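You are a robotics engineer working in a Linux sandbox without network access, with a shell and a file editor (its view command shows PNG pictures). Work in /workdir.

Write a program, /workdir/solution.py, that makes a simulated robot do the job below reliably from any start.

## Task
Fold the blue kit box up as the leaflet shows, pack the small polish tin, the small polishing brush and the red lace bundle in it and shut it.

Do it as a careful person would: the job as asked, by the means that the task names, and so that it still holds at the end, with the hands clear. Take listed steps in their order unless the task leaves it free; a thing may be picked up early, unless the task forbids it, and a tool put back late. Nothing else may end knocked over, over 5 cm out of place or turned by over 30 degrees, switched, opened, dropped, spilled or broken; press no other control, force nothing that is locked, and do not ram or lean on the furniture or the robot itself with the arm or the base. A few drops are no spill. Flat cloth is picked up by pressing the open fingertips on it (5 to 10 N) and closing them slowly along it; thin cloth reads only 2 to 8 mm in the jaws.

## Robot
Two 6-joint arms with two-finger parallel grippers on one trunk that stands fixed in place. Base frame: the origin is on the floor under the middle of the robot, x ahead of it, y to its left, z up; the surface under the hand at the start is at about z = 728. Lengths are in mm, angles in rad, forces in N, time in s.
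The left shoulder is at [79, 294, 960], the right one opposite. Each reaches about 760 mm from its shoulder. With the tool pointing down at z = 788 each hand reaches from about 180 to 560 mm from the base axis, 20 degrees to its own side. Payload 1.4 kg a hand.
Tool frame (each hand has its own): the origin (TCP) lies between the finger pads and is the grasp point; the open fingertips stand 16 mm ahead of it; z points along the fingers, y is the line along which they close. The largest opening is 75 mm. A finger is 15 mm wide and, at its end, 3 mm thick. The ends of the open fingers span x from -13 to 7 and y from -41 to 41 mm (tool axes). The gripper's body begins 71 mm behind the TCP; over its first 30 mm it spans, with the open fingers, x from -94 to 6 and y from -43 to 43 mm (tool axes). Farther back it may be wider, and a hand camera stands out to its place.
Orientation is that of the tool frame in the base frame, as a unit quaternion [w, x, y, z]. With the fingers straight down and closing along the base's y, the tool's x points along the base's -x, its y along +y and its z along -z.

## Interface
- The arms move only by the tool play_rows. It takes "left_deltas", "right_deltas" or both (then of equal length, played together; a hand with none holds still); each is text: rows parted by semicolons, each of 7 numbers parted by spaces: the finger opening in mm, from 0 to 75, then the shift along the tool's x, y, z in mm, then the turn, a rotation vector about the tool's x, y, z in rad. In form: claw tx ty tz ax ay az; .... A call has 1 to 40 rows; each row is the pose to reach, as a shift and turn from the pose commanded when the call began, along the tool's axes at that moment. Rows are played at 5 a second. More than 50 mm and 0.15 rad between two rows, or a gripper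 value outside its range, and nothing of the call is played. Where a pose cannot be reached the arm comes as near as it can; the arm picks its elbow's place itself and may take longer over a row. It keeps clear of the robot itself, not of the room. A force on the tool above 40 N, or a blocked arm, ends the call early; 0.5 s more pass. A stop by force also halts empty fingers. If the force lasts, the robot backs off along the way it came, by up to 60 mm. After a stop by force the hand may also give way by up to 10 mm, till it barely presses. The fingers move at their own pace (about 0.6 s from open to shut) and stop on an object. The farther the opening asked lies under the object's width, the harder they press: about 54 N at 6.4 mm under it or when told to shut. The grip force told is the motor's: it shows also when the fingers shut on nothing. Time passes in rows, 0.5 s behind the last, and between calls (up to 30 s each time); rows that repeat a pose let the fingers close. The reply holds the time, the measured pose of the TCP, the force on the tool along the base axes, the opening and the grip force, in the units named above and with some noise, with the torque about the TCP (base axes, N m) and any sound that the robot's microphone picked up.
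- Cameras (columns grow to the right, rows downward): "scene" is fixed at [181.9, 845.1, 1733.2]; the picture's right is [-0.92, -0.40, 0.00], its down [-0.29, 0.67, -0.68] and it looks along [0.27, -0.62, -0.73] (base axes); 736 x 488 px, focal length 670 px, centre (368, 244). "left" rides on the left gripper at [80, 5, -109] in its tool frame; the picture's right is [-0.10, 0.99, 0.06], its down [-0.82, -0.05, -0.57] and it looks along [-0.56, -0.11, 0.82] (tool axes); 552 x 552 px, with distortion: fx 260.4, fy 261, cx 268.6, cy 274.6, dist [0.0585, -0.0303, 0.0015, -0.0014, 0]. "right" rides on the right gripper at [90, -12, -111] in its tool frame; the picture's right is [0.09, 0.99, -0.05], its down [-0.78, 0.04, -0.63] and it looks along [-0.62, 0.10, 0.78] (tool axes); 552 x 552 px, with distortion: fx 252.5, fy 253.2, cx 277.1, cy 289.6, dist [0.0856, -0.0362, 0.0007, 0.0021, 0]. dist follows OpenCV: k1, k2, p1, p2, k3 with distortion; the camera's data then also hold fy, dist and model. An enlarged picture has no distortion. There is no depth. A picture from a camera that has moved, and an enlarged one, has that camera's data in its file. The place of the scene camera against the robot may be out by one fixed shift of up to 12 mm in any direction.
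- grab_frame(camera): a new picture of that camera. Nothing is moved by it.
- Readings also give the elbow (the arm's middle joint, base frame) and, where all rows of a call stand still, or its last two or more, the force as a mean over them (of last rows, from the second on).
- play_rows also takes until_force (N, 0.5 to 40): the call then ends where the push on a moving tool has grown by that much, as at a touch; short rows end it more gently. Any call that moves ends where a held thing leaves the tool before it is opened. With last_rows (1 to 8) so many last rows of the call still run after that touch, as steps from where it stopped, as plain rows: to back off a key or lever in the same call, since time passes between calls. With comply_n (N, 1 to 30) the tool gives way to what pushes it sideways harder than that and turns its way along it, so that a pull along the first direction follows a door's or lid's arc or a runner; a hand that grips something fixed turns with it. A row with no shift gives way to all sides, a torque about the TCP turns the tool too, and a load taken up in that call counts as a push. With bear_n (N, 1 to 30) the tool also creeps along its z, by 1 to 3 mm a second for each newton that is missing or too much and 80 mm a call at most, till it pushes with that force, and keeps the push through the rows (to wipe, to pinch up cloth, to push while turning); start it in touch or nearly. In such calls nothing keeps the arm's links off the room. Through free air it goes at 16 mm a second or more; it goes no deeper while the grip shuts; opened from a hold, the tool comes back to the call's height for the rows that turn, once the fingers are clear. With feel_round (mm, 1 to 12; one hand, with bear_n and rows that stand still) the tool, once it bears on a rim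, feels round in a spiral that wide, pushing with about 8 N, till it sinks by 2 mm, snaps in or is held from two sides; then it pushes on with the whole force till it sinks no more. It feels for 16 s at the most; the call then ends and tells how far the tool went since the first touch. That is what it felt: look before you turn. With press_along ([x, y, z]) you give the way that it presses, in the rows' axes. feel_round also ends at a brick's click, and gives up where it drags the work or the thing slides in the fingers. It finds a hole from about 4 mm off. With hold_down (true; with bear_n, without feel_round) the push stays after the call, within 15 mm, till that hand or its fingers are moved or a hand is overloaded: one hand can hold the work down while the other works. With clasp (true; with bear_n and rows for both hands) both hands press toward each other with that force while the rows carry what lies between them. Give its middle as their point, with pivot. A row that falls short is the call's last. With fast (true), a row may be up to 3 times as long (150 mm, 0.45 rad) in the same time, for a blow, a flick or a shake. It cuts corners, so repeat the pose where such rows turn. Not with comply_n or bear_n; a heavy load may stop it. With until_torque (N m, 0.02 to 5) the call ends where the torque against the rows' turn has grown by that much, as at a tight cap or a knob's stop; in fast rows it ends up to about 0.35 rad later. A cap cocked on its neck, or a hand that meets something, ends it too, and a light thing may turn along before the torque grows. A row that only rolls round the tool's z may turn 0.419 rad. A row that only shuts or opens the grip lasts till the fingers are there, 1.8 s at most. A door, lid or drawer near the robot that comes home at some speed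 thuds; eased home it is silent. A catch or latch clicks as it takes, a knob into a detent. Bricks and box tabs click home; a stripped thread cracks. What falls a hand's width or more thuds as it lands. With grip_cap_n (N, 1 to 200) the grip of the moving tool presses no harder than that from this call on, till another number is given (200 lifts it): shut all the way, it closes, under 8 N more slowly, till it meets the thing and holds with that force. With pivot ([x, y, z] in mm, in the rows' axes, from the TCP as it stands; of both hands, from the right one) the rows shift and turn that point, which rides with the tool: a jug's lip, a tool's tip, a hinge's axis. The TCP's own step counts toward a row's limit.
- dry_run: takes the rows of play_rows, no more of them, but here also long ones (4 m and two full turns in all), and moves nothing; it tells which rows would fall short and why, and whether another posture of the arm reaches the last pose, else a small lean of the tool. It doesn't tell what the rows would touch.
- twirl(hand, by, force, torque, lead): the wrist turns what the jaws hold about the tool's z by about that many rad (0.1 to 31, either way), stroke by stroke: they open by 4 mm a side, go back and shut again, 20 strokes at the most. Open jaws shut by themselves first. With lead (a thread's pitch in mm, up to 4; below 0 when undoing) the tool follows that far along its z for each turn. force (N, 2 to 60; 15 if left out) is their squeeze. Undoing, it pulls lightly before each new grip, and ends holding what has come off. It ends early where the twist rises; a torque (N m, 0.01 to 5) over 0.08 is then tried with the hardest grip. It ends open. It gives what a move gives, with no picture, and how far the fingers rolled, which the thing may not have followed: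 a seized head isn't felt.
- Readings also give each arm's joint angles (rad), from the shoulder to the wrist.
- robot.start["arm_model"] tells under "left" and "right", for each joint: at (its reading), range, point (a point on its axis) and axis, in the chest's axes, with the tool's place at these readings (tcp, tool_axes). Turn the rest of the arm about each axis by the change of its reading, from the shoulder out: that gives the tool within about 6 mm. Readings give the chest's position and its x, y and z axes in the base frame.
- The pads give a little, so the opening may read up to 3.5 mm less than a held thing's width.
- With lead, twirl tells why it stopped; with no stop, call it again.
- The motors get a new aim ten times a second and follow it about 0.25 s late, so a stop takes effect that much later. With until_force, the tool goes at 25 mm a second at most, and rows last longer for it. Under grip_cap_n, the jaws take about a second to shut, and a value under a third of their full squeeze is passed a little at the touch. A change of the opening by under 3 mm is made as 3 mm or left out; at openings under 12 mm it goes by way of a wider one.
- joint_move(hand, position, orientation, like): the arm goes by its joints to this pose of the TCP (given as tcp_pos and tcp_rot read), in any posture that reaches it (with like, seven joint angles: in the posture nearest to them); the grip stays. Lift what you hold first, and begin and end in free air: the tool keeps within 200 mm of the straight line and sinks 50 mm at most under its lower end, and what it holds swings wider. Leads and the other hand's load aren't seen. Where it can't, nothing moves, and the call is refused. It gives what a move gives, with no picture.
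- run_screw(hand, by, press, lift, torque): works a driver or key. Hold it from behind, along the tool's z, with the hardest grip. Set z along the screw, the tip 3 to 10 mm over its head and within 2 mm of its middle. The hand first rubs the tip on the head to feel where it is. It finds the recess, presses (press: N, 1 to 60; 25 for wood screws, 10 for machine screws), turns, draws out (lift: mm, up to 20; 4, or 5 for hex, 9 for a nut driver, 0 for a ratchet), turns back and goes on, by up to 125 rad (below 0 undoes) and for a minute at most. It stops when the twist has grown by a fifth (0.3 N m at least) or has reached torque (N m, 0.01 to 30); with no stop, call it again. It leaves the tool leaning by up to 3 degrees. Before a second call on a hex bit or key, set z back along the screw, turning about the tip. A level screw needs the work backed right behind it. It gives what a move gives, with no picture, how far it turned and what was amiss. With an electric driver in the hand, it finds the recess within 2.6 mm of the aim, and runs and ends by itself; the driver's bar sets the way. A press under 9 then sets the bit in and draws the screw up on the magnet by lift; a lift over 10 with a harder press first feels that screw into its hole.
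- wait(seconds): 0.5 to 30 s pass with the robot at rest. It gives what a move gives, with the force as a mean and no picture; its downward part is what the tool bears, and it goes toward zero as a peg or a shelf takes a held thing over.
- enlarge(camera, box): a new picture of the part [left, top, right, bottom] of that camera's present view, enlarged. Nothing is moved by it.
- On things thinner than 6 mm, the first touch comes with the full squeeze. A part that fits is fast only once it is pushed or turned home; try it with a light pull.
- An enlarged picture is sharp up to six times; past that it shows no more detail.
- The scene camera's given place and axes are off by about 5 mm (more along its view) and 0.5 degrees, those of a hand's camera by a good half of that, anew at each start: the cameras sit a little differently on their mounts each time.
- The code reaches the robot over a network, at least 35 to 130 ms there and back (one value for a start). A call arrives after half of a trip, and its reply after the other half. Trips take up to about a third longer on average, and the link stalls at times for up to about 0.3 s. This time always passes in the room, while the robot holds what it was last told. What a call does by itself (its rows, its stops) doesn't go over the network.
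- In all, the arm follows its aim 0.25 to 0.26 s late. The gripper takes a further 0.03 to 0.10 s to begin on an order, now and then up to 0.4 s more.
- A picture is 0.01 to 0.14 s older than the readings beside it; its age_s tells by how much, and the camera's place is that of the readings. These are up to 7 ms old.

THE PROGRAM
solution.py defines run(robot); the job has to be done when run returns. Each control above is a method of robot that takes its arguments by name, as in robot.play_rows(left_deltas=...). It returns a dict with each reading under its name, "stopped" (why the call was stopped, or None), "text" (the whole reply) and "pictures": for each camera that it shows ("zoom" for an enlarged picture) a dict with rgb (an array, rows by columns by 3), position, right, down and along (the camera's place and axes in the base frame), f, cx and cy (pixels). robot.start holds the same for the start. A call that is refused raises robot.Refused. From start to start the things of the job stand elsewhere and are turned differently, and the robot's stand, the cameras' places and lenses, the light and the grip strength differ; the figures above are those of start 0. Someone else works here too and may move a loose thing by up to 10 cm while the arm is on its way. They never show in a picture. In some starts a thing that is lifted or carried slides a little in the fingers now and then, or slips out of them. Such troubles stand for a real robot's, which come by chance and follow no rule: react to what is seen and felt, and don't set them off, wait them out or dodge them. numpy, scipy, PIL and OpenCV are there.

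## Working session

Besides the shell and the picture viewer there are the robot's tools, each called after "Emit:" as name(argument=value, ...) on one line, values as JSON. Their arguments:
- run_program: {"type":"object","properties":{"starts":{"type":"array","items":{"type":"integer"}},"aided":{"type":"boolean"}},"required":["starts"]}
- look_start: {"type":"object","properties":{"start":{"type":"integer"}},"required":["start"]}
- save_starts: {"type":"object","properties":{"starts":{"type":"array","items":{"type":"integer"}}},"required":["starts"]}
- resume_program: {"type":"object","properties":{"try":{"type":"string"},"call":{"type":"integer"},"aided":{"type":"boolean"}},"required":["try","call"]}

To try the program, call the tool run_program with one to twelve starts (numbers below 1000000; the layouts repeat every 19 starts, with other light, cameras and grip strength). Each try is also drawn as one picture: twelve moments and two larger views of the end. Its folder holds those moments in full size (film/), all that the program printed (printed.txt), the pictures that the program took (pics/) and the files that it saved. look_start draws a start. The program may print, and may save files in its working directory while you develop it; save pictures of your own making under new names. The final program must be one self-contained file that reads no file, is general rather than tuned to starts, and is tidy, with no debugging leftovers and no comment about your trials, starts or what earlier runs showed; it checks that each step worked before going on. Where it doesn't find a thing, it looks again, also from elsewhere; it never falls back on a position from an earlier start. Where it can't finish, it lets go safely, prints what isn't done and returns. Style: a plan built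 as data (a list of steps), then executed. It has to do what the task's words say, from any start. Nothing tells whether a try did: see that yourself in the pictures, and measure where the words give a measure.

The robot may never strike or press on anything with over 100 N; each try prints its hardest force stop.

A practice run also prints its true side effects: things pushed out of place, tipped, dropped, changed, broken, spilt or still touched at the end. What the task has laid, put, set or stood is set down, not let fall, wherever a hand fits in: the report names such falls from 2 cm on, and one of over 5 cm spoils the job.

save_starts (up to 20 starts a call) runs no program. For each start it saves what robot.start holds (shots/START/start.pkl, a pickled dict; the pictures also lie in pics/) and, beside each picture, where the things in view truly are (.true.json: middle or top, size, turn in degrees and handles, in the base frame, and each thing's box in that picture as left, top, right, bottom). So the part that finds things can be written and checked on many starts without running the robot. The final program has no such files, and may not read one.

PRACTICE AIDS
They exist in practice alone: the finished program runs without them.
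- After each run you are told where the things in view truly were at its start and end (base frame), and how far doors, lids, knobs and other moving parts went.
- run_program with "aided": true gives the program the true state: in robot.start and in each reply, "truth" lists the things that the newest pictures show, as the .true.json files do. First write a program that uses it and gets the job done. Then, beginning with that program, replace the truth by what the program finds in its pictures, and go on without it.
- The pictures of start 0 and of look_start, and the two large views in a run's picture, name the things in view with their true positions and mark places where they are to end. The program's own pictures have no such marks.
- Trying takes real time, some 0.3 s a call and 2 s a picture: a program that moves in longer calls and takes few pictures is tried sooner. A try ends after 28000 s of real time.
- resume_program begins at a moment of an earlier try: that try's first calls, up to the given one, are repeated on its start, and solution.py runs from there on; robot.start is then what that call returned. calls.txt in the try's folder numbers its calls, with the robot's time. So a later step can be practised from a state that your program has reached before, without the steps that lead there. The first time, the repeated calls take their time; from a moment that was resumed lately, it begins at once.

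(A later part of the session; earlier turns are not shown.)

```bash
cd /workdir; ls; wc -l src/*; cat dev/mk.py
```

```text
bak
dev
pics
runs
shots
solution.py
src
start0
  329 src/a_core.py
  147 src/b_box.py
  304 src/c_view.py
  181 src/d_things.py
  205 src/e_job.py
  173 src/f_carry.py
  188 src/g_prepare.py
  268 src/h_fold.py
   97 src/i_shut.py
   91 src/z_plan.py
 1983 total
"""mk.py [extra dev files] [@run:step] [:stop] [final] -> solution.py from src/*.py (+ hook.py unless 'final')"""
import sys,base64,glob,re
src=''.join(open(f).read() for f in sorted(glob.glob('/workdir/src/[a-z]_*.py'))); st='\nSTATE=None\n'; stop=99
for a in sys.argv[1:]:
    if a[0]=='@':
        r,k=a[1:].split(':'); r,_,n=r.partition('.'); d=glob.glob(f'/workdir/runs/{int(r):03d}_*'+(f'start{n}' if n else ''))[0]; f=glob.glob(f'{d}/ck{k}_*.pkl')[0]; n=int(re.findall(r'_(\d+)\.pkl',f)[0])
        st=f'\nSTATE={base64.b64encode(open(f,"rb").read())!r}\nSTATE_AT=({n},{k})\n'; print('resume',d.split('/')[-1],'call',n)
    elif a[0]==':': stop=int(a[1:])
    elif a=='cheat': pass
    elif a!='final': src+=open(f'/workdir/dev/{a}.py').read()
if 'final' not in sys.argv: src+=open('/workdir/dev/hook.py').read()+st+f'STOP={stop}\nCHEAT={"cheat" in sys.argv}\n'
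open('/workdir/solution.py','w').write(src); compile(src,'s','exec')
```

```bash
cd /workdir; cat src/a_core.py src/b_box.py
```

```text
"""Folds a flat mailer box, packs three shoe-care things in it and shuts it."""
from collections import Counter
from contextlib import contextmanager, suppress
from dataclasses import dataclass, field, replace
from itertools import product

import cv2
import numpy as np
from scipy.linalg import block_diag
from scipy.spatial.transform import Rotation

LEFT, RIGHT = HANDS = ('left', 'right')
OTHER = {LEFT: RIGHT, RIGHT: LEFT}
SIDE = {LEFT: 1.0, RIGHT: -1.0}
X, Y, Z = np.eye(3)


class Failed(Exception):
    """A step did not have the effect that it should have."""


class Slipped(Failed):
    """A move ended because something has left the jaws."""


# ---------------------------------------------------------------- geometry

def vec(*values):
    return np.array(values, float)


def unit(v):
    return np.asarray(v, float) / np.linalg.norm(v)


def exp(turn):
    return cv2.Rodrigues(np.asarray(turn, float))[0]


def log(matrix):
    return Rotation.from_matrix(matrix).as_rotvec()


def rot(axis, degrees):
    return exp(unit(axis) * np.radians(degrees))


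def wrap(degrees):
    return (degrees + 180) % 360 - 180


def limit(v, size):
    return v * min(1.0, size / (np.linalg.norm(v) + 1e-9))


# -------------------------------------------------------------------- arms

LEFT_FOOT = vec(60, 300, 960)
TIP = 16.0                                  # from the TCP to the fingertips
WRIST_TO_TIP = vec(44, 0, 166.3 + TIP)
DOWN = np.diag([-1.0, 1.0, -1.0])
STIFFNESS = vec(80, 80, 80, 10, 10, 10) * 1e3               # N mm / rad
FRICTION = vec([6.5, 21, 10, 13, 10, 11], [5.5, 21, 17, 13, 11, 11]) * 1e-3
JOINT_LOW = vec(-2.0, -1.5, 0.38, -1.53, -1.53, -2.05)
JOINT_HIGH = vec(2.0, 2.0, 3.04, 1.53, 1.53, 2.05)

# What parts the readings from the true pose, and the spread of each part.
OFFSET, LASH, SAG, GAIN, MOUNT, LENS = (slice(i, i + 6) for i in range(0, 36, 6))
ERROR_SPREAD = np.r_[[.03] * 6, [.001] * 6, .002, .002, .002, .015, .015, .02, [.012] * 6,
                     8, 8, 8, .008, .008, .008, 2.5, 2.5, 2.5, .005, .005, .005]
ERROR_MEAN = np.r_[[0] * 6, -.0026, -.001, 0, -.0005, -.001, -.001, [0] * 24]


@dataclass
class Goal:
    """Where the point between the fingertips is to be, and what it is to press with."""
    tip: np.ndarray
    axes: np.ndarray
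    gap: float
    force: np.ndarray = field(default_factory=lambda: np.zeros(3))

    @property
    def tcp(self):
        return self.tip - TIP * self.axes[:, 2]

    def steps_to(self, other, step, turn):
        return 1 + int(max(np.linalg.norm(other.tip - self.tip) / step, np.linalg.norm(other.force - self.force) / 2,
                           np.linalg.norm(log(self.axes.T @ other.axes)) / turn))

    def towards(self, other, share):
        return Goal(self.tip + (other.tip - self.tip) * share,
                    self.axes @ exp(log(self.axes.T @ other.axes) * share), other.gap,
                    self.force + (other.force - self.force) * share)

    def shifted(self, by=0):
        return replace(self, tip=self.tip + by, force=np.zeros(3))

    def drawn_back(self, by):
        return self.shifted(-by * self.axes[:, 2])

    def raised_to(self, level):
        return self.shifted(Z * max(0, level - self.tip[2]))


class Arm:
    """One arm's kinematics, its calibration and what it was last told."""

    def __init__(self, name, reply):
        self.name, self.side = name, SIDE[name]
        self.foot = LEFT_FOOT * (1, self.side, 1)
        self.error = ERROR_MEAN.copy()
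        self.friction = FRICTION.copy()
        self.sense = np.zeros(6)
        self.read(reply)
        self.command = Goal(*self.forward(self.joints), self.gap)
        self.goal = Goal(*self.pose(), float(np.clip(self.gap, 0, 75)))

    def read(self, reply):
        self.posture = [float(angle) for angle in reply[self.name + '_joint angles']]
        q, s = self.posture, self.side
        self.joints = vec(-s * q[0], q[1], q[3], q[4], s * (q[5] - np.pi / 2), s * q[6])
        self.gap = reply[self.name + '_opening']

    def chain(self, q):
        """A point on each joint's axis, the axes, and the pose of the fingertips."""
        swing = exp(Z * q[0])
        shoulder = self.foot + swing @ vec(20, 0, 0)
        elbow = shoulder + swing @ exp(Y * q[1]) @ vec(0, 0, 264)
        cuff = elbow + swing @ exp(Y * (q[1] + q[2] - np.pi / 2)) @ vec(245, 0, 60)
        pitch = swing @ exp(Y * (q[1] + q[2] + q[3] - np.pi))
        wrist = cuff - 74 * pitch[:, 2]
        axes = pitch @ exp(X * q[4]) @ exp(Z * q[5]) @ DOWN
        return (np.array([self.foot, shoulder, elbow, cuff, wrist, wrist]),
                np.array([Z, swing[:, 1], swing[:, 1], swing[:, 1], pitch[:, 0], -axes[:, 2]]),
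                wrist + axes @ WRIST_TO_TIP, axes)

    def forward(self, q):
        return self.chain(q)[2:]

    def inverse(self, tip, axes):
        wrist = tip - axes @ WRIST_TO_TIP - self.foot
        swing = np.arctan2(wrist[1], wrist[0])
        back = exp(-Z * swing)
        m = back @ axes @ DOWN
        pitch = np.arctan2(m[0, 2], m[2, 2])
        x, _, z = back @ wrist + exp(Y * pitch) @ vec(0, 0, 74) - vec(20, 0, 0)
        upper, fore = 264, np.hypot(245, 60)
        bend = np.arccos(np.clip((x * x + z * z - upper ** 2 - fore ** 2) / (2 * upper * fore), -1, 1))
        lift = np.arctan2(x, z) - np.arctan2(fore * np.sin(bend), upper + fore * np.cos(bend))
        elbow = bend + np.arctan2(60, 245)
        return vec(swing, lift, elbow, pitch + np.pi - lift - elbow,
                   -np.arcsin(np.clip(m[1, 2], -1, 1)), np.arctan2(m[1, 0], m[1, 1]))

    def jacobian(self, q):
        points, directions, tip, _ = self.chain(q)
        return np.cross(directions, tip - points).T

    def causes(self, q, sense):
        """What each joint's misreading grows with: nothing, direction, load and angle."""
        p, directions, _, axes = self.chain(q)
        masses = [(1, 1.47, (p[1] + p[2]) / 2), (2, .98, (p[2] + p[3]) / 2), (3, .47, p[4]),
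                  (4, .4, p[4]), (5, .7, p[4] + axes @ vec(10, 0, 85))]
        load = sum((np.cross(at - p, -.00981 * kg * Z) * directions).sum(1) * (np.arange(6) <= link)
                   for link, kg, at in masses)
        return np.array([np.ones(6), sense, load, q - vec(-.6 * self.side, .6, 1.6, .5, 0, 0)])

    def misreading(self, q, sense):
        return (self.causes(q, sense) * self.error[:24].reshape(4, 6)).sum(0)

    def pose(self, q=None, sense=None):
        """The true pose of the fingertips at these readings (the latest, if none are given)."""
        q, sense = (self.joints, self.sense) if q is None else (q, sense)
        tip, axes = self.forward(q + self.misreading(q, sense))
        shift, turn = self.error[MOUNT][:3], exp(self.error[MOUNT][3:])
        return self.foot + shift + turn @ (tip - self.foot), turn @ axes

    def sensitivity(self, q, sense, point):
        """How a point on the hand shifts and turns with each of the errors."""
        points, directions, _, axes = self.chain(q)
        joints, one, none = np.c_[np.cross(directions, point - points), directions].T, np.eye(3), np.zeros((3, 3))
        return np.hstack([joints * cause for cause in self.causes(q, sense)]
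                         + [np.block([[one, np.cross(one, point - self.foot).T, axes, none], [none, one, none, axes]])])

    def solve(self, goal):
        """The readings at which the fingertips truly are at the goal."""
        shift, turn = self.error[MOUNT][:3], exp(self.error[MOUNT][3:])
        q = self.inverse(self.foot + turn.T @ (goal.tip - self.foot - shift), turn.T @ goal.axes)
        return q - self.misreading(q - self.error[OFFSET], self.sense)

    def strain(self, goal):
        """0 where the goal is reached with ease; grows as joints near their ends or the hand the robot's body."""
        q = self.solve(goal)
        return (100 * np.maximum(np.maximum(q - JOINT_HIGH, JOINT_LOW - q) + (0, 0, .15, .06, .06, .06), 0).sum()
                + max(12 - body_clearance(self.balls(goal)), 0))

    def eased(self, goal):
        """The goal, with the hand leaning back as far as the wrist needs it to."""
        for _ in range(12):
            q = self.solve(goal)
            if q[3] < JOINT_HIGH[3] - .05 and q[2] > JOINT_LOW[2] + .1:
                break
            goal = replace(goal, axes=rot(exp(Z * q[0]) @ Y, -3) @ goal.axes)
        return goal

    def compliance(self):
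        """How far the fingertips give way to a force."""
        j = self.jacobian(self.joints)
        return j / STIFFNESS @ j.T

    def lag(self):
        return self.goal.tip - self.pose()[0]

    def orders(self, goals):
        """Poses to command so that the soft, sticking joints follow the goals."""
        last, out = self.solve(self.goal), []
        for goal in goals:
            q = self.solve(goal)
            self.sense = np.clip(self.sense + (q - last) / .002, -1, 1)
            last = q = self.solve(goal)
            lead = (self.friction[0] * (1 + self.sense) - self.friction[1] * (1 - self.sense)) / 2
            order = q + lead + goal.force @ self.jacobian(q) / STIFFNESS
            out.append(Goal(*self.forward(np.clip(order, JOINT_LOW, JOINT_HIGH)), goal.gap))
        return out

    def rows(self, orders):
        origin, axes = self.command.tcp, self.command.axes
        return ';'.join(' '.join(f'{v:.5f}' for v in (np.clip(order.gap, 0, 75), *(order.tcp - origin) @ axes, *log(axes.T @ order.axes)))
                        for order in orders)

    def learn_friction(self):
        """After a free move: how far each joint came to rest short of its order."""
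        short = (self.inverse(self.command.tip, self.command.axes) - self.joints) * self.sense
        for j in np.flatnonzero(np.abs(self.sense) == 1):
            way = int(self.sense[j] < 0)
            self.friction[way, j] += .3 * np.clip(short[j] - self.friction[way, j], -.006, .006)

    def balls(self, goal):
        """Spheres (x, y, z, radius) that cover the hand and the arm."""
        half = goal.gap / 2
        local = [(-44, 0, -131, 35), (-44, 0, -181, 36), (20, 0, -124, 12), (55, 0, -131, 12), (90, 0, -134, 24)]
        for s in (1, -1):
            local += [(-3, s * (half + 2), -8, 8), (-12, s * (half + 4), -31, 14), (-25, s * (half + 4), -61, 22),
                      (-80, s * (half + 6), -76, 14), (-15, s * 30, -91, 25), (-70, s * 30, -91, 25)]
        local = np.array(local)
        p, directions = self.chain(self.inverse(goal.tip, goal.axes))[:2]
        links = [p[4] + 60 * directions[4], (p[3] + p[4]) / 2, *np.linspace(p[3], p[2], 7)]
        return np.r_[np.c_[local[:, :3] @ goal.axes.T + goal.tip, local[:, 3]], np.c_[links, [36] * 9],
                     np.c_[np.linspace(p[2], p[1], 6)[:4], [48] * 4]]


def body_clearance(balls):
    """The room between spheres and the plate that the arms stand on."""
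    ahead, off = balls[:, 0] - 170, np.maximum(792 - balls[:, 2], balls[:, 2] - 864)
    return (np.hypot(np.maximum(ahead, 0), np.maximum(off, 0)) - balls[:, 3]).min()


def clearance(a, b):
    return (np.linalg.norm(a[:, None, :3] - b[None, :, :3], axis=2) - a[:, None, 3] - b[None, :, 3]).min(initial=1000)


def subdivide(starts, paths, step, turn):
    """Cuts the hands' paths into short steps, as many for one hand as for the other."""
    fine = {hand: [starts[hand]] for hand in paths}
    for i in range(max(map(len, paths.values()))):
        legs = {hand: (fine[hand][-1], path[min(i, len(path) - 1)]) for hand, path in paths.items()}
        count = max(a.steps_to(b, step, turn) for a, b in legs.values())
        for hand, (a, b) in legs.items():
            fine[hand] += [a.towards(b, (k + 1) / count) for k in range(count)]
    return {hand: path[1:] for hand, path in fine.items()}


class Rig:
    """Moves both arms in true base-frame coordinates."""

    def __init__(self, robot):
        self.robot = robot
        self.arms = {hand: Arm(hand, robot.start) for hand in HANDS}
        self.clicks = 0

    def read(self, reply):
        for arm in self.arms.values():
            arm.read(reply)
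        self.clicks += reply['text'].count('click')
        return reply

    def wait(self, seconds):
        self.read(self.robot.wait(seconds=seconds))

    def move(self, paths, step=20, turn=.08, hold=1):
        """Takes each hand through its list of goals; the hands keep in step."""
        orders = {}
        for hand, path in subdivide({hand: arm.goal for hand, arm in self.arms.items()}, paths, step, turn).items():
            orders[hand] = self.arms[hand].orders(path)
            orders[hand] += orders[hand][-1:] * hold
            self.arms[hand].goal = path[-1]
        rows = subdivide({hand: arm.command for hand, arm in self.arms.items()}, orders, 46, .145)
        for first in range(0, max(map(len, rows.values())), 40):
            self.play({hand: rows[hand][first:first + 40] for hand in rows})

    def play(self, rows):
        reply = self.read(self.robot.play_rows(**{hand + '_deltas': self.arms[hand].rows(rows[hand]) for hand in rows}))
        short = [line for line in reply['text'].splitlines() if 'out of reach' in line]
        for hand, path in rows.items():
            self.arms[hand].command = path[-1]
        if reply['stopped'] or short:
            for arm in self.arms.values():
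                arm.command = Goal(*arm.forward(arm.joints), arm.goal.gap)
                arm.goal = Goal(*arm.pose(), arm.goal.gap)
            self.realign()
            why = reply['stopped'] or short[0]
            raise (Slipped if 'left the tool' in why else Failed)(f'a move was cut short ({why})')

    def travel(self, goals, level, hold=2):
        """Takes the hands up to a level, across with the wrists turning the way they can, and down to the goals."""
        paths = {}
        for hand, goal in goals.items():
            arm = self.arms[hand]
            start, end = (arm.eased(g.raised_to(level)) for g in (arm.goal, goal))
            postures = np.linspace(arm.inverse(start.tip, start.axes), arm.inverse(end.tip, end.axes), 4)
            paths[hand] = [arm.eased(Goal(tip, arm.forward(q)[1], gap)) for tip, q, gap in
                           zip(np.linspace(start.tip, end.tip, 4), postures, [start.gap] + [end.gap] * 3)] + [goal]
        self.move(paths, step=28, turn=.12, hold=hold)

    def realign(self):
        """After a stop the commanded poses are known only roughly; joint moves set them afresh."""
        for hand, arm in self.arms.items():
            with suppress(self.robot.Refused):
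                self.read(self.robot.joint_move(hand=hand, position=arm.command.tcp.tolist(), like=arm.posture,
                                                orientation=np.roll(Rotation.from_matrix(arm.command.axes).as_quat(), 1).tolist()))


# ----------------------------------------------------------- the box's shape
#
# Box frame: the origin is on the table under the middle of the floor, X runs along
# the front wall to the right, Y from the front wall to the lid, and Z is up.

CARD = 3.0
BLANK_MIDDLE = vec(0, 54, 0)


def flipped(outline):
    return [(-x, y) for x, y in reversed(outline)]


def symmetric(half):
    return half + flipped(half)


def cut_blank():
    """For each panel: the panel it hangs on, a point on the crease, its axis, and the convex outline."""
    panels = {
        'floor': (None, (0, 0), X, symmetric([(96.5, -66.5), (96.5, 66.5)])),
        'front wall': ('floor', (0, -66.5), -X, symmetric([(98, -111.5), (98, -66.5)])),
        'wall top': ('front wall', (0, -111.5), -X, symmetric([(94, -118.5), (94, -111.5)])),
        'inner wall': ('wall top', (0, -118.5), -X, symmetric([(90.3, -160.6), (94, -118.5)])),
        'back wall': ('floor', (0, 66.5), X, symmetric([(96.5, 66.5), (96.5, 111.5)])),
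        'lid': ('back wall', (0, 111.5), X, symmetric([(92.3, 111.5), (92.3, 234.5)])),
        'flap': ('lid', (0, 234.5), X, symmetric([(87, 234.5), (76, 270.8)]))}
    for hand, drawn in (RIGHT, list), (LEFT, flipped):
        s, side = -SIDE[hand], hand + ' side'
        panels.update({
            side: ('floor', (96.5 * s, 0), -s * Y, drawn([(96.5, -63.5), (141.5, -63.5), (141.5, 63.5), (96.5, 63.5)])),
            hand + ' front ear': (side, (0, -63.2), -X, drawn(
                [(99.6, -121.3), (129.5, -121.3), (139.7, -102), (139.7, -63.2), (99.6, -63.2)])),
            hand + ' back ear': (side, (0, 63.2), X, drawn(
                [(99.6, 63.2), (139.7, 63.2), (139.7, 96), (129.5, 115.3), (99.6, 115.3)])),
            hand + ' wing': ('lid', (92.3 * s, 0), -s * Y, drawn(
                [(92.3, 118), (98, 119.5), (104, 123), (110, 128.5), (116, 136), (129, 159), (129, 213.5),
                 (92.3, 227.5)])),
            hand + ' tab': ('inner wall', (0, -160.6), -X, drawn([(36, -160.6), (38, -163.6), (68, -163.6), (70, -160.6)]))})
    return panels


class Panel:
    """One rigid piece of the blank, with points spread along the rims of its two faces."""

    def __init__(self, parent, point, axis, outline):
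        self.parent, self.point, self.axis = parent, vec(*point, CARD / 2), axis
        corners = np.c_[outline, np.zeros(len(outline))]
        runs = np.roll(corners, -1, 0) - corners
        self.corners = np.r_[corners, corners + CARD * Z]
        self.normals = np.array([np.cross(unit(run), Z) for run in runs])
        self.bounds = (self.normals * corners).sum(1)
        rim = [(corner + run * (k + .5) / count + z * Z, unit(run))
               for corner, run in zip(corners, runs) for count in [int(np.linalg.norm(run) / 5)]
               for k in range(count) for z in (0, CARD)]
        self.rim, self.tangents = map(np.array, zip(*rim))

    def covers(self, points):
        return (points @ self.normals.T <= self.bounds).all(-1)


PANELS = {name: Panel(*data) for name, data in cut_blank().items()}
CREASES = [name for name in PANELS if name != 'floor' and not name.endswith('tab')]
ON_CREASE = {name: np.any([other.covers(panel.rim + .5 * np.cross(panel.tangents, Z)) for key, other in PANELS.items()
                           if key == panel.parent or other.parent == name], 0) for name, panel in PANELS.items()}


def lineage(name):
    """The creases that move a panel."""
    return [] if name == 'floor' else lineage(PANELS[name].parent) + [name]


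class Box:
    """Where the box stands and how far each crease is folded, in degrees."""

    def __init__(self, origin, yaw, angles=None):
        self.origin, self.yaw = np.array(origin, float), yaw
        self.angles = dict(angles or dict.fromkeys(CREASES, 0.0))

    @property
    def axes(self):
        return rot(Z, self.yaw)

    @property
    def middle(self):
        return self.origin + self.axes @ BLANK_MIDDLE

    def spread(self, points):
        """Points on the table, from the box frame to the base frame."""
        return points @ self.axes[:2, :2].T + self.origin[:2]

    def is_near(self, other, shift, turn):
        return np.linalg.norm((self.origin - other.origin)[:2]) < shift and abs(wrap(self.yaw - other.yaw)) < turn

    def with_middle(self, middle, yaw):
        return Box(middle - rot(Z, yaw) @ BLANK_MIDDLE, wrap(yaw), self.angles)

    def frames(self):
        """For each panel the turn and the shift that take it from the drawing to the base frame."""
        frames = {None: (self.axes, self.origin)}
        for name, panel in PANELS.items():
            turn, shift = frames[panel.parent]
            fold = rot(panel.axis, self.angles.get(name, 0))
            frames[name] = turn @ fold, shift + turn @ (panel.point - fold @ panel.point)
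        del frames[None]
        return frames

    def solids(self):
        return [PANELS[name].corners @ turn.T + shift for name, (turn, shift) in self.frames().items()]

    def raised_card(self):
        """Spheres (x, y, z, radius) all over the panels that stand off the table."""
        rims = [PANELS[name].rim[::5] @ turn.T + shift for name, (turn, shift) in self.frames().items()]
        points = np.concatenate([share * rim + (1 - share) * rim.mean(0) for rim in rims for share in (1, .7, .35)])
        return np.c_[points, np.full(len(points), CARD / 2)][points[:, 2] > self.origin[2] + 10]

    def cast(self, eye, targets):
        """How far toward each target the card is first met (1 is there), and whether on a blue face."""
        nearest, blue = np.full(targets.shape[:-1], np.inf), np.zeros(targets.shape[:-1], bool)
        for name, (turn, shift) in self.frames().items():
            start, rays = (eye - shift) @ turn, (targets - eye) @ turn
            for z in (0, CARD):
                far = (z - start[2]) / (rays[..., 2] + 1e-12)
                hit = PANELS[name].covers(start + rays * far[..., None]) & (far > 0) & (far < nearest)
                nearest[hit], blue[hit] = far[hit], (z > 0) == (start[2] > 0)
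        return nearest, blue

    def edges(self, view, names=PANELS):
        """Where a view should show blue end: points, the way out of the blue, panels, and whether no card lies beyond."""
        frames, eye = self.frames(), view.camera()[0]
        points = np.concatenate([PANELS[n].rim @ frames[n][0].T + frames[n][1] for n in names])
        tangents = np.concatenate([PANELS[n].tangents @ frames[n][0].T for n in names])
        creased = np.concatenate([ON_CREASE[n] for n in names])
        owners = np.concatenate([[n] * len(PANELS[n].rim) for n in names])
        across = np.cross(tangents, points - eye)
        across *= (np.linalg.norm(points - eye, axis=1) / np.linalg.norm(across, axis=1) / view.focal[0])[:, None]
        nearest, blue = self.cast(eye, points + vec(-2.2, -.7, 0, .7, 2.2)[:, None, None] * across)
        blue |= creased & (np.abs(nearest - 1) < .02)
        bare = np.where(creased, np.isinf(nearest), ~blue)
        sign = (blue[:2].all(0) & bare[3:].all(0)) * 1.0 - (blue[3:].all(0) & bare[:2].all(0))
        pixels = view.project(points)
        keep = (sign != 0) & (nearest[2] > .99) & (sample(view.free, pixels) > .99)
        points, across = points[keep], (sign[:, None] * across)[keep]
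        out = view.project(points + across) - pixels[keep]
        return points, out / np.linalg.norm(out, axis=1)[:, None], owners[keep], np.isinf(self.cast(eye, points + 7 * across)[0])
```

```bash
cd /workdir; cat src/c_view.py
```

```text
# ---------------------------------------------------------------- pictures

def sample(image, pixels):
    """The image at these pixel positions, 0 outside it."""
    if not pixels.size:
        return np.zeros(pixels.shape[:-1])
    grid = pixels.astype(np.float32).reshape(-1, pixels.shape[-2], 2)
    return cv2.remap(image, grid, None, cv2.INTER_LINEAR).reshape(pixels.shape[:-1] + image.shape[2:])


def blur(image, sigma):
    return cv2.GaussianBlur(image.astype(np.float32), (0, 0), sigma)


def fill(image, points, value=1):
    cv2.fillConvexPoly(image, cv2.convexHull(np.rint(np.clip(points, -4000, 4000) * 8).astype(np.int32)), value, shift=3)


class Grid:
    """A square raster over the table; columns run along the base's x, rows along its y."""

    def __init__(self, middle, reach, cell):
        self.cell, self.corner = cell, np.asarray(middle[:2], float) - reach
        steps = [np.arange(0, 2 * r, cell) for r in np.broadcast_to(reach, 2)]
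        self.xy = np.stack(np.meshgrid(*steps), -1) + self.corner
        self.shape = self.xy.shape[:2]

    def at(self, z):
        return np.dstack([self.xy, np.full(self.shape, z)])

    def cells(self, points):
        return (points[..., :2] - self.corner) / self.cell

    def paint(self, solids):
        image = np.zeros(self.shape, np.float32)
        for solid in solids:
            fill(image, self.cells(solid))
        return image


class View:
    """A hand camera's picture, with the arm's readings at that moment."""

    def __init__(self, picture, arm, other):
        self.arm, self.joints, self.sense = arm, arm.joints, arm.sense
        tip, axes = arm.forward(arm.joints)
        self.eye = (picture['position'] - tip) @ axes
        self.lens = axes.T @ np.array([picture[k] for k in ('right', 'down', 'along')]).T
        self.focal, self.centre = vec(picture['f'], picture.get('fy', picture['f'])), vec(picture['cx'], picture['cy']) - .5
        self.distortion = picture.get('dist', np.zeros(5))
        self.wobble = np.zeros(6)           # this picture's own error of pose
        self.rgb = blur(picture['rgb'], .7)
        self.free = self.unhidden(other)
        red, blue = self.rgb[..., 0], self.rgb[..., 2]
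        tint = np.log((blue + 4) / (red + 4))
        seen = tint[self.free > 0]
        card = np.clip(np.median(seen[seen > np.percentile(seen, 99) - .3]), .5, 1.1)
        wood = np.median(np.r_[seen[seen < card - .9], card - 1.2])
        self.tint = ((tint - wood) / (card - wood)).astype(np.float32)      # 0 on wood, 1 on card
        self.near_blue = cv2.dilate(self.tint, np.ones((5, 5)))
        self.blueness = (blue - np.exp(wood) * red).astype(np.float32)

    def unhidden(self, other):
        """1 where the picture shows neither this hand nor the other arm."""
        free, half = np.ones(self.rgb.shape[:2], np.float32), self.arm.gap / 2
        finger = [(5, -1, 1), (5, 4, 1), (-6, -1, 1), (-6, 4, 1), (9, -2, -30), (8, 14, -40), (6, -4, -80), (6, 26, -80),
                  (-60, -2, -68), (-60, 24, -68)]
        parts = [[(x, s * (half + y), z) for x, y, z in finger] for s in (1, -1)]
        parts += [[(x, y, z) for x in (8, -94) for y in (-62, 0, 62) for z in (-76, -150)]]
        for part in parts:
            fill(free, self.pixels((part - self.eye) @ self.lens), 0)
        eye, axes = self.camera()
        for *middle, radius in other.balls(Goal(*other.pose(), other.gap)):
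            local = (middle - eye) @ axes
            if local[2] > radius:
                ring = np.array([rot(local, a) @ unit(np.cross(local, X)) for a in range(0, 360, 30)])
                fill(free, self.pixels(local + (radius + 6) * ring), 0)
        return cv2.erode(free, np.ones((9, 9)), borderValue=0)

    def camera(self):
        tip, axes = self.arm.pose(self.joints, self.sense)
        error = self.arm.error[LENS]
        return (tip + axes @ (self.eye + error[:3]) + self.wobble[:3],
                exp(self.wobble[3:]) @ axes @ exp(error[3:]) @ self.lens)

    def pixels(self, local):
        k1, k2, p1, p2, k3 = self.distortion
        x, y = np.moveaxis(local[..., :2] / np.maximum(local[..., 2:], 1), -1, 0)
        r = np.minimum(x * x + y * y, 2.6)
        gain, near = 1 + k1 * r + k2 * r ** 2 + k3 * r ** 3, r < 2.6
        return self.centre + self.focal * np.stack([x * gain + near * (2 * p1 * x * y + p2 * (r + 2 * x * x)),
                                                    y * gain + near * (2 * p2 * x * y + p1 * (r + 2 * y * y))], -1)

    def project(self, points):
        eye, axes = self.camera()
        return self.pixels((points - eye) @ axes)

    def shadow(self, points, z):
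        """Where the lines of sight through the points meet the level z."""
        eye = self.camera()[0]
        return eye + (points - eye) * (eye[2] - z) / np.maximum(eye[2] - points[..., 2:], 20)

    def find_edges(self, pixels, out, reach):
        """How far along its way out the blue ends near each pixel, and whether it does."""
        steps = np.arange(-reach - 2.5, reach + 2.6, .5)
        lines = pixels[:, None] + out[:, None] * steps[:, None]
        blue, tint, free = (sample(image, lines) for image in (self.blueness, self.tint, self.free))
        drop = (blue[:, 2:-6] - blue[:, 6:-2]) / (np.abs(blue[:, :-8]) + 8)
        real = (tint[:, :-8] > .65) & (tint[:, :-8] - tint[:, 7:-1] > .22) & (tint[:, 7:-1] < .68) & (free[:, 8:] > .5)
        merit = (drop * real * (1 - .5 * (steps[4:-4] / reach) ** 2))[:, 1:-1]
        row, best = np.arange(len(pixels)), merit.argmax(1) + 1
        before, peak, after = (drop[row, best + k] for k in (-1, 0, 1))
        nudge = np.clip((before - after) / (2 * (before - 2 * peak + after) - 1e-6), -1, 1)
        return steps[4:-4][best] + .5 * nudge, merit[row, best - 1] > .15


# ------------------------------------------------------------ finding the box

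WOBBLE = vec(.4, .4, .4, .002, .002, .002)


def match_silhouette(box, views, reach, turns):
    """The box, shifted and turned so that it covers most blue and least else in the views."""
    grid = Grid(box.origin, reach + 290, 5)
    stencil, best = Grid(box.origin, 290, 5), (-np.inf, box)
    maps = [sample(np.interp(v.tint, (.2, .45, .65, .85), (-1, -.2, -.2, 1)).astype(np.float32) * v.free,
                   v.project(grid.at(box.origin[2]))) for v in views]
    for turn in turns:
        turned = Box(box.origin, wrap(box.yaw + turn), box.angles)
        solids = turned.solids()
        cuts = np.cumsum([len(solid) for solid in solids])[:-1]
        score = sum(cv2.matchTemplate(
            image, stencil.paint(np.split(v.shadow(np.concatenate(solids), box.origin[2]), cuts)), cv2.TM_CCORR)
            for v, image in zip(views, maps))
        _, top, _, cell = cv2.minMaxLoc(score)
        if top > best[0]:
            turned.origin[:2] += vec(*cell) * grid.cell - reach
            best = top, turned
    return best[1], best[0] * grid.cell ** 2


def support(box, views, names=PANELS, reach=2):
    """Counts the edge points of these panels: due, seen, missed on the silhouette, and without any blue near."""
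    counts = np.zeros(4)
    for view in views:
        points, out, _, outermost = box.edges(view, names)
        pixels = view.project(points)
        met = view.find_edges(pixels, out, reach)[1]
        counts += len(points), met.sum(), (outermost & ~met).sum(), (sample(view.near_blue, pixels) < .55).sum()
    return counts


def merit(box, views, names=PANELS, reach=2):
    return support(box, views, names, reach) @ (-.1, .8, -.5, -2)


def scan_crease(box, views, crease):
    """If the views do not bear out the crease's angle, sets it to the one that they bear out best."""
    names, guess, merits = [n for n in PANELS if crease in lineage(n)], box.angles[crease], {}
    due, met = support(box, views, names)[:2]
    if met < .7 * due - 3:
        for box.angles[crease] in np.arange(-24, 125, 4):
            merits[box.angles[crease]] = merit(box, views, names, 3) - .03 * abs(box.angles[crease] - guess)
        box.angles[crease] = float(max(merits, key=merits.get))


class Fit:
    """Least squares over the box, each view's wobble and, if asked for, the errors of both arms."""

    def __init__(self, box, views, spread, doubts=None):
        self.box, self.views = box, views
        self.arms = list(doubts or ())
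        blocks = [np.diag(np.r_[spread] ** 2.0), *(doubts or {}).values()]
        blocks += [np.diag((WOBBLE if doubts else 2 * WOBBLE) ** 2)] * len(views)
        ends = np.cumsum([len(block) for block in blocks])
        self.parts = {key: slice(a, b) for key, a, b in zip([box, *self.arms, *views], [0, *ends], ends)}
        self.prior = self.weight = block_diag(*map(np.linalg.inv, blocks))
        self.change = np.zeros(ends[-1])

    def slopes(self, view, points, out, owners):
        """How far each point moves along its way in the picture, for each unknown."""
        pixels = view.project(points + np.r_[np.zeros((1, 3)), .01 * np.eye(3)][:, None])
        pull = 100 * ((pixels[1:] - pixels[0]) * out).sum(-1).T
        slopes, frames = np.zeros((len(points), len(self.change))), self.box.frames()
        slopes[:, :3], slopes[:, 3] = pull, np.radians(np.cross(points - self.box.origin, pull)[:, 2])
        for k, crease in enumerate(CREASES):
            (turn, shift), panel = frames[crease], PANELS[crease]
            moved = np.isin(owners, [n for n in PANELS if crease in lineage(n)])
            slopes[:, 4 + k] = moved * np.radians(np.cross(points - turn @ panel.point - shift, pull) @ turn @ panel.axis)
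        slopes[:, self.parts[view]] = -np.c_[pull, np.cross(points - view.camera()[0], pull)]
        if self.arms:
            slopes[:, self.parts[view.arm]] = slopes[:, self.parts[view]] @ view.arm.sensitivity(view.joints, view.sense, view.camera()[0])
        return slopes

    def solve(self, slopes, misses, scale):
        """One robust step that moves the points by their misses."""
        slopes, misses, step = np.concatenate(slopes), np.concatenate(misses), np.zeros(len(self.change))
        for width in (3 * scale, 1.5 * scale, scale, scale):
            weighted = slopes.T * (.1 / width ** 2 / (1 + ((misses - slopes @ step) / width) ** 2) ** 2)
            self.weight = self.prior + weighted @ slopes
            step = np.linalg.solve(self.weight, weighted @ misses - self.prior @ self.change)
        self.apply(step)

    def apply(self, step):
        self.change = self.change + step
        self.box.origin, self.box.yaw = self.box.origin + step[:3], self.box.yaw + step[3]
        for crease, more in zip(CREASES, step[4:]):
            self.box.angles[crease] += more
        for arm in self.arms:
            arm.error = arm.error + step[self.parts[arm]]
        for view in self.views:
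            view.wobble = view.wobble + step[self.parts[view]]

    def undo(self):
        self.apply(-self.change)

    def doubt(self, arm):
        return np.linalg.inv(self.weight)[self.parts[arm], self.parts[arm]]

    def touch(self, arm, height):
        """Takes in that the fingertips now stand this high over the table."""
        tip, slope = arm.pose()[0], np.zeros(len(self.change))
        slope[2] = -1
        slope[self.parts[arm]][:LENS.start] = arm.sensitivity(arm.joints, arm.sense, tip)[2, :LENS.start]
        self.weight = self.weight + np.outer(slope, slope) / .3 ** 2
        self.apply(np.linalg.solve(self.weight, slope) * (self.box.origin[2] + height - tip[2]) / .3 ** 2)

    def pull_to(self, sightings):
        """Roughly brings the box to where each view by itself shows it."""
        aims = {view: view.project(np.concatenate(seen.solids())) for view, seen in sightings.items()}
        for _ in range(4):
            slopes, misses = [], []
            for view, aim in aims.items():
                keep = sample(view.free, aim) > .5
                points = np.concatenate(self.box.solids())[keep]
                for way in np.eye(2):
                    slopes.append(self.slopes(view, points, way, np.array(['floor'] * len(points))))
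                    misses.append((aim[keep] - view.project(points)) @ way)
            self.solve(slopes, misses, max(8, np.abs(np.concatenate(misses)).mean()))

    def follow_edges(self, reaches):
        for reach in reaches:
            slopes, misses = [], []
            for view in self.views:
                points, out, owners, _ = self.box.edges(view)
                miss, met = view.find_edges(view.project(points), out, reach)
                slopes.append(self.slopes(view, points[met], out[met], owners[met]))
                misses.append(miss[met])
            self.solve(slopes, misses, max(reach / 4, .7))


def fit_blank(guess, views, doubts, z_spread):
    """Fits the flat blank, which lies near the guess, together with the errors of the arms."""
    sightings = {view: match_silhouette(guess, [view], 60, range(-12, 13, 3)) for view in views}
    sightings = {view: box for view, (box, area) in sightings.items() if area > 9000}
    fit = Fit(guess, list(sightings), [300, 300, z_spread, 60] + [.01] * len(CREASES), doubts)
    if sightings:
        fit.pull_to(sightings)
        fit.follow_edges((16, 12, 8, 5, 3, 3))
    return fit


def find_blank(views, doubts, z):
    """The fit of the flat blank, wherever and whichever way round it lies."""
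    first = match_silhouette(Box((420, 0, z), 0), views, 320, range(0, 360, 6))[0]
    second = match_silhouette(first.with_middle(first.middle, first.yaw + 180), views, 60, range(-12, 13, 6))[0]
    merits = []
    for guess in first, second:
        fit = fit_blank(guess, views, doubts, 8)
        merits.append(support(guess, views)[1])
        fit.undo()
    if max(merits) < 200:
        raise Failed('the flat box is not seen')
    return fit_blank((first, second)[np.argmax(merits)], views, doubts, 8)


def refit_box(box, views, loose=()):
    """The box, drawn onto the edges near it."""
    box = Box(box.origin, box.yaw, box.angles)
    for view in views:
        view.wobble = np.zeros(6)
    Fit(box, views, [6, 6, .3, 3] + [10 if crease in loose else 4 for crease in CREASES]).follow_edges((10, 7, 5, 3, 3))
    return box


def measure_box(last, views, expected):
    """The box as the views show it: folded as expected, as before or sprung half way back; in its place or moved."""
    fits = []
    for moved, shares in (False, (0, 1)), (False, (.55,)), (True, (0, 1)):
        for share in shares if expected else shares[1:]:
            guess = Box(last.origin, last.yaw, {crease: angle + share * (expected.get(crease, angle) - angle)
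                                                for crease, angle in last.angles.items()})
            box = refit_box(match_silhouette(guess, views, 150, range(-69, 70, 3))[0] if moved else guess, views, expected)
            fits.append(Box(box.origin, box.yaw, box.angles))
            for crease in CREASES:
                scan_crease(box, views, crease)
            fits.append(refit_box(box, views))
        best = max(fits[::-1], key=lambda fit: merit(fit, views))
        due, met = support(best, views)[:2]
        if met > max(.75 * due, 100):
            break
    return best if met > max(.45 * due, 100) else None
```

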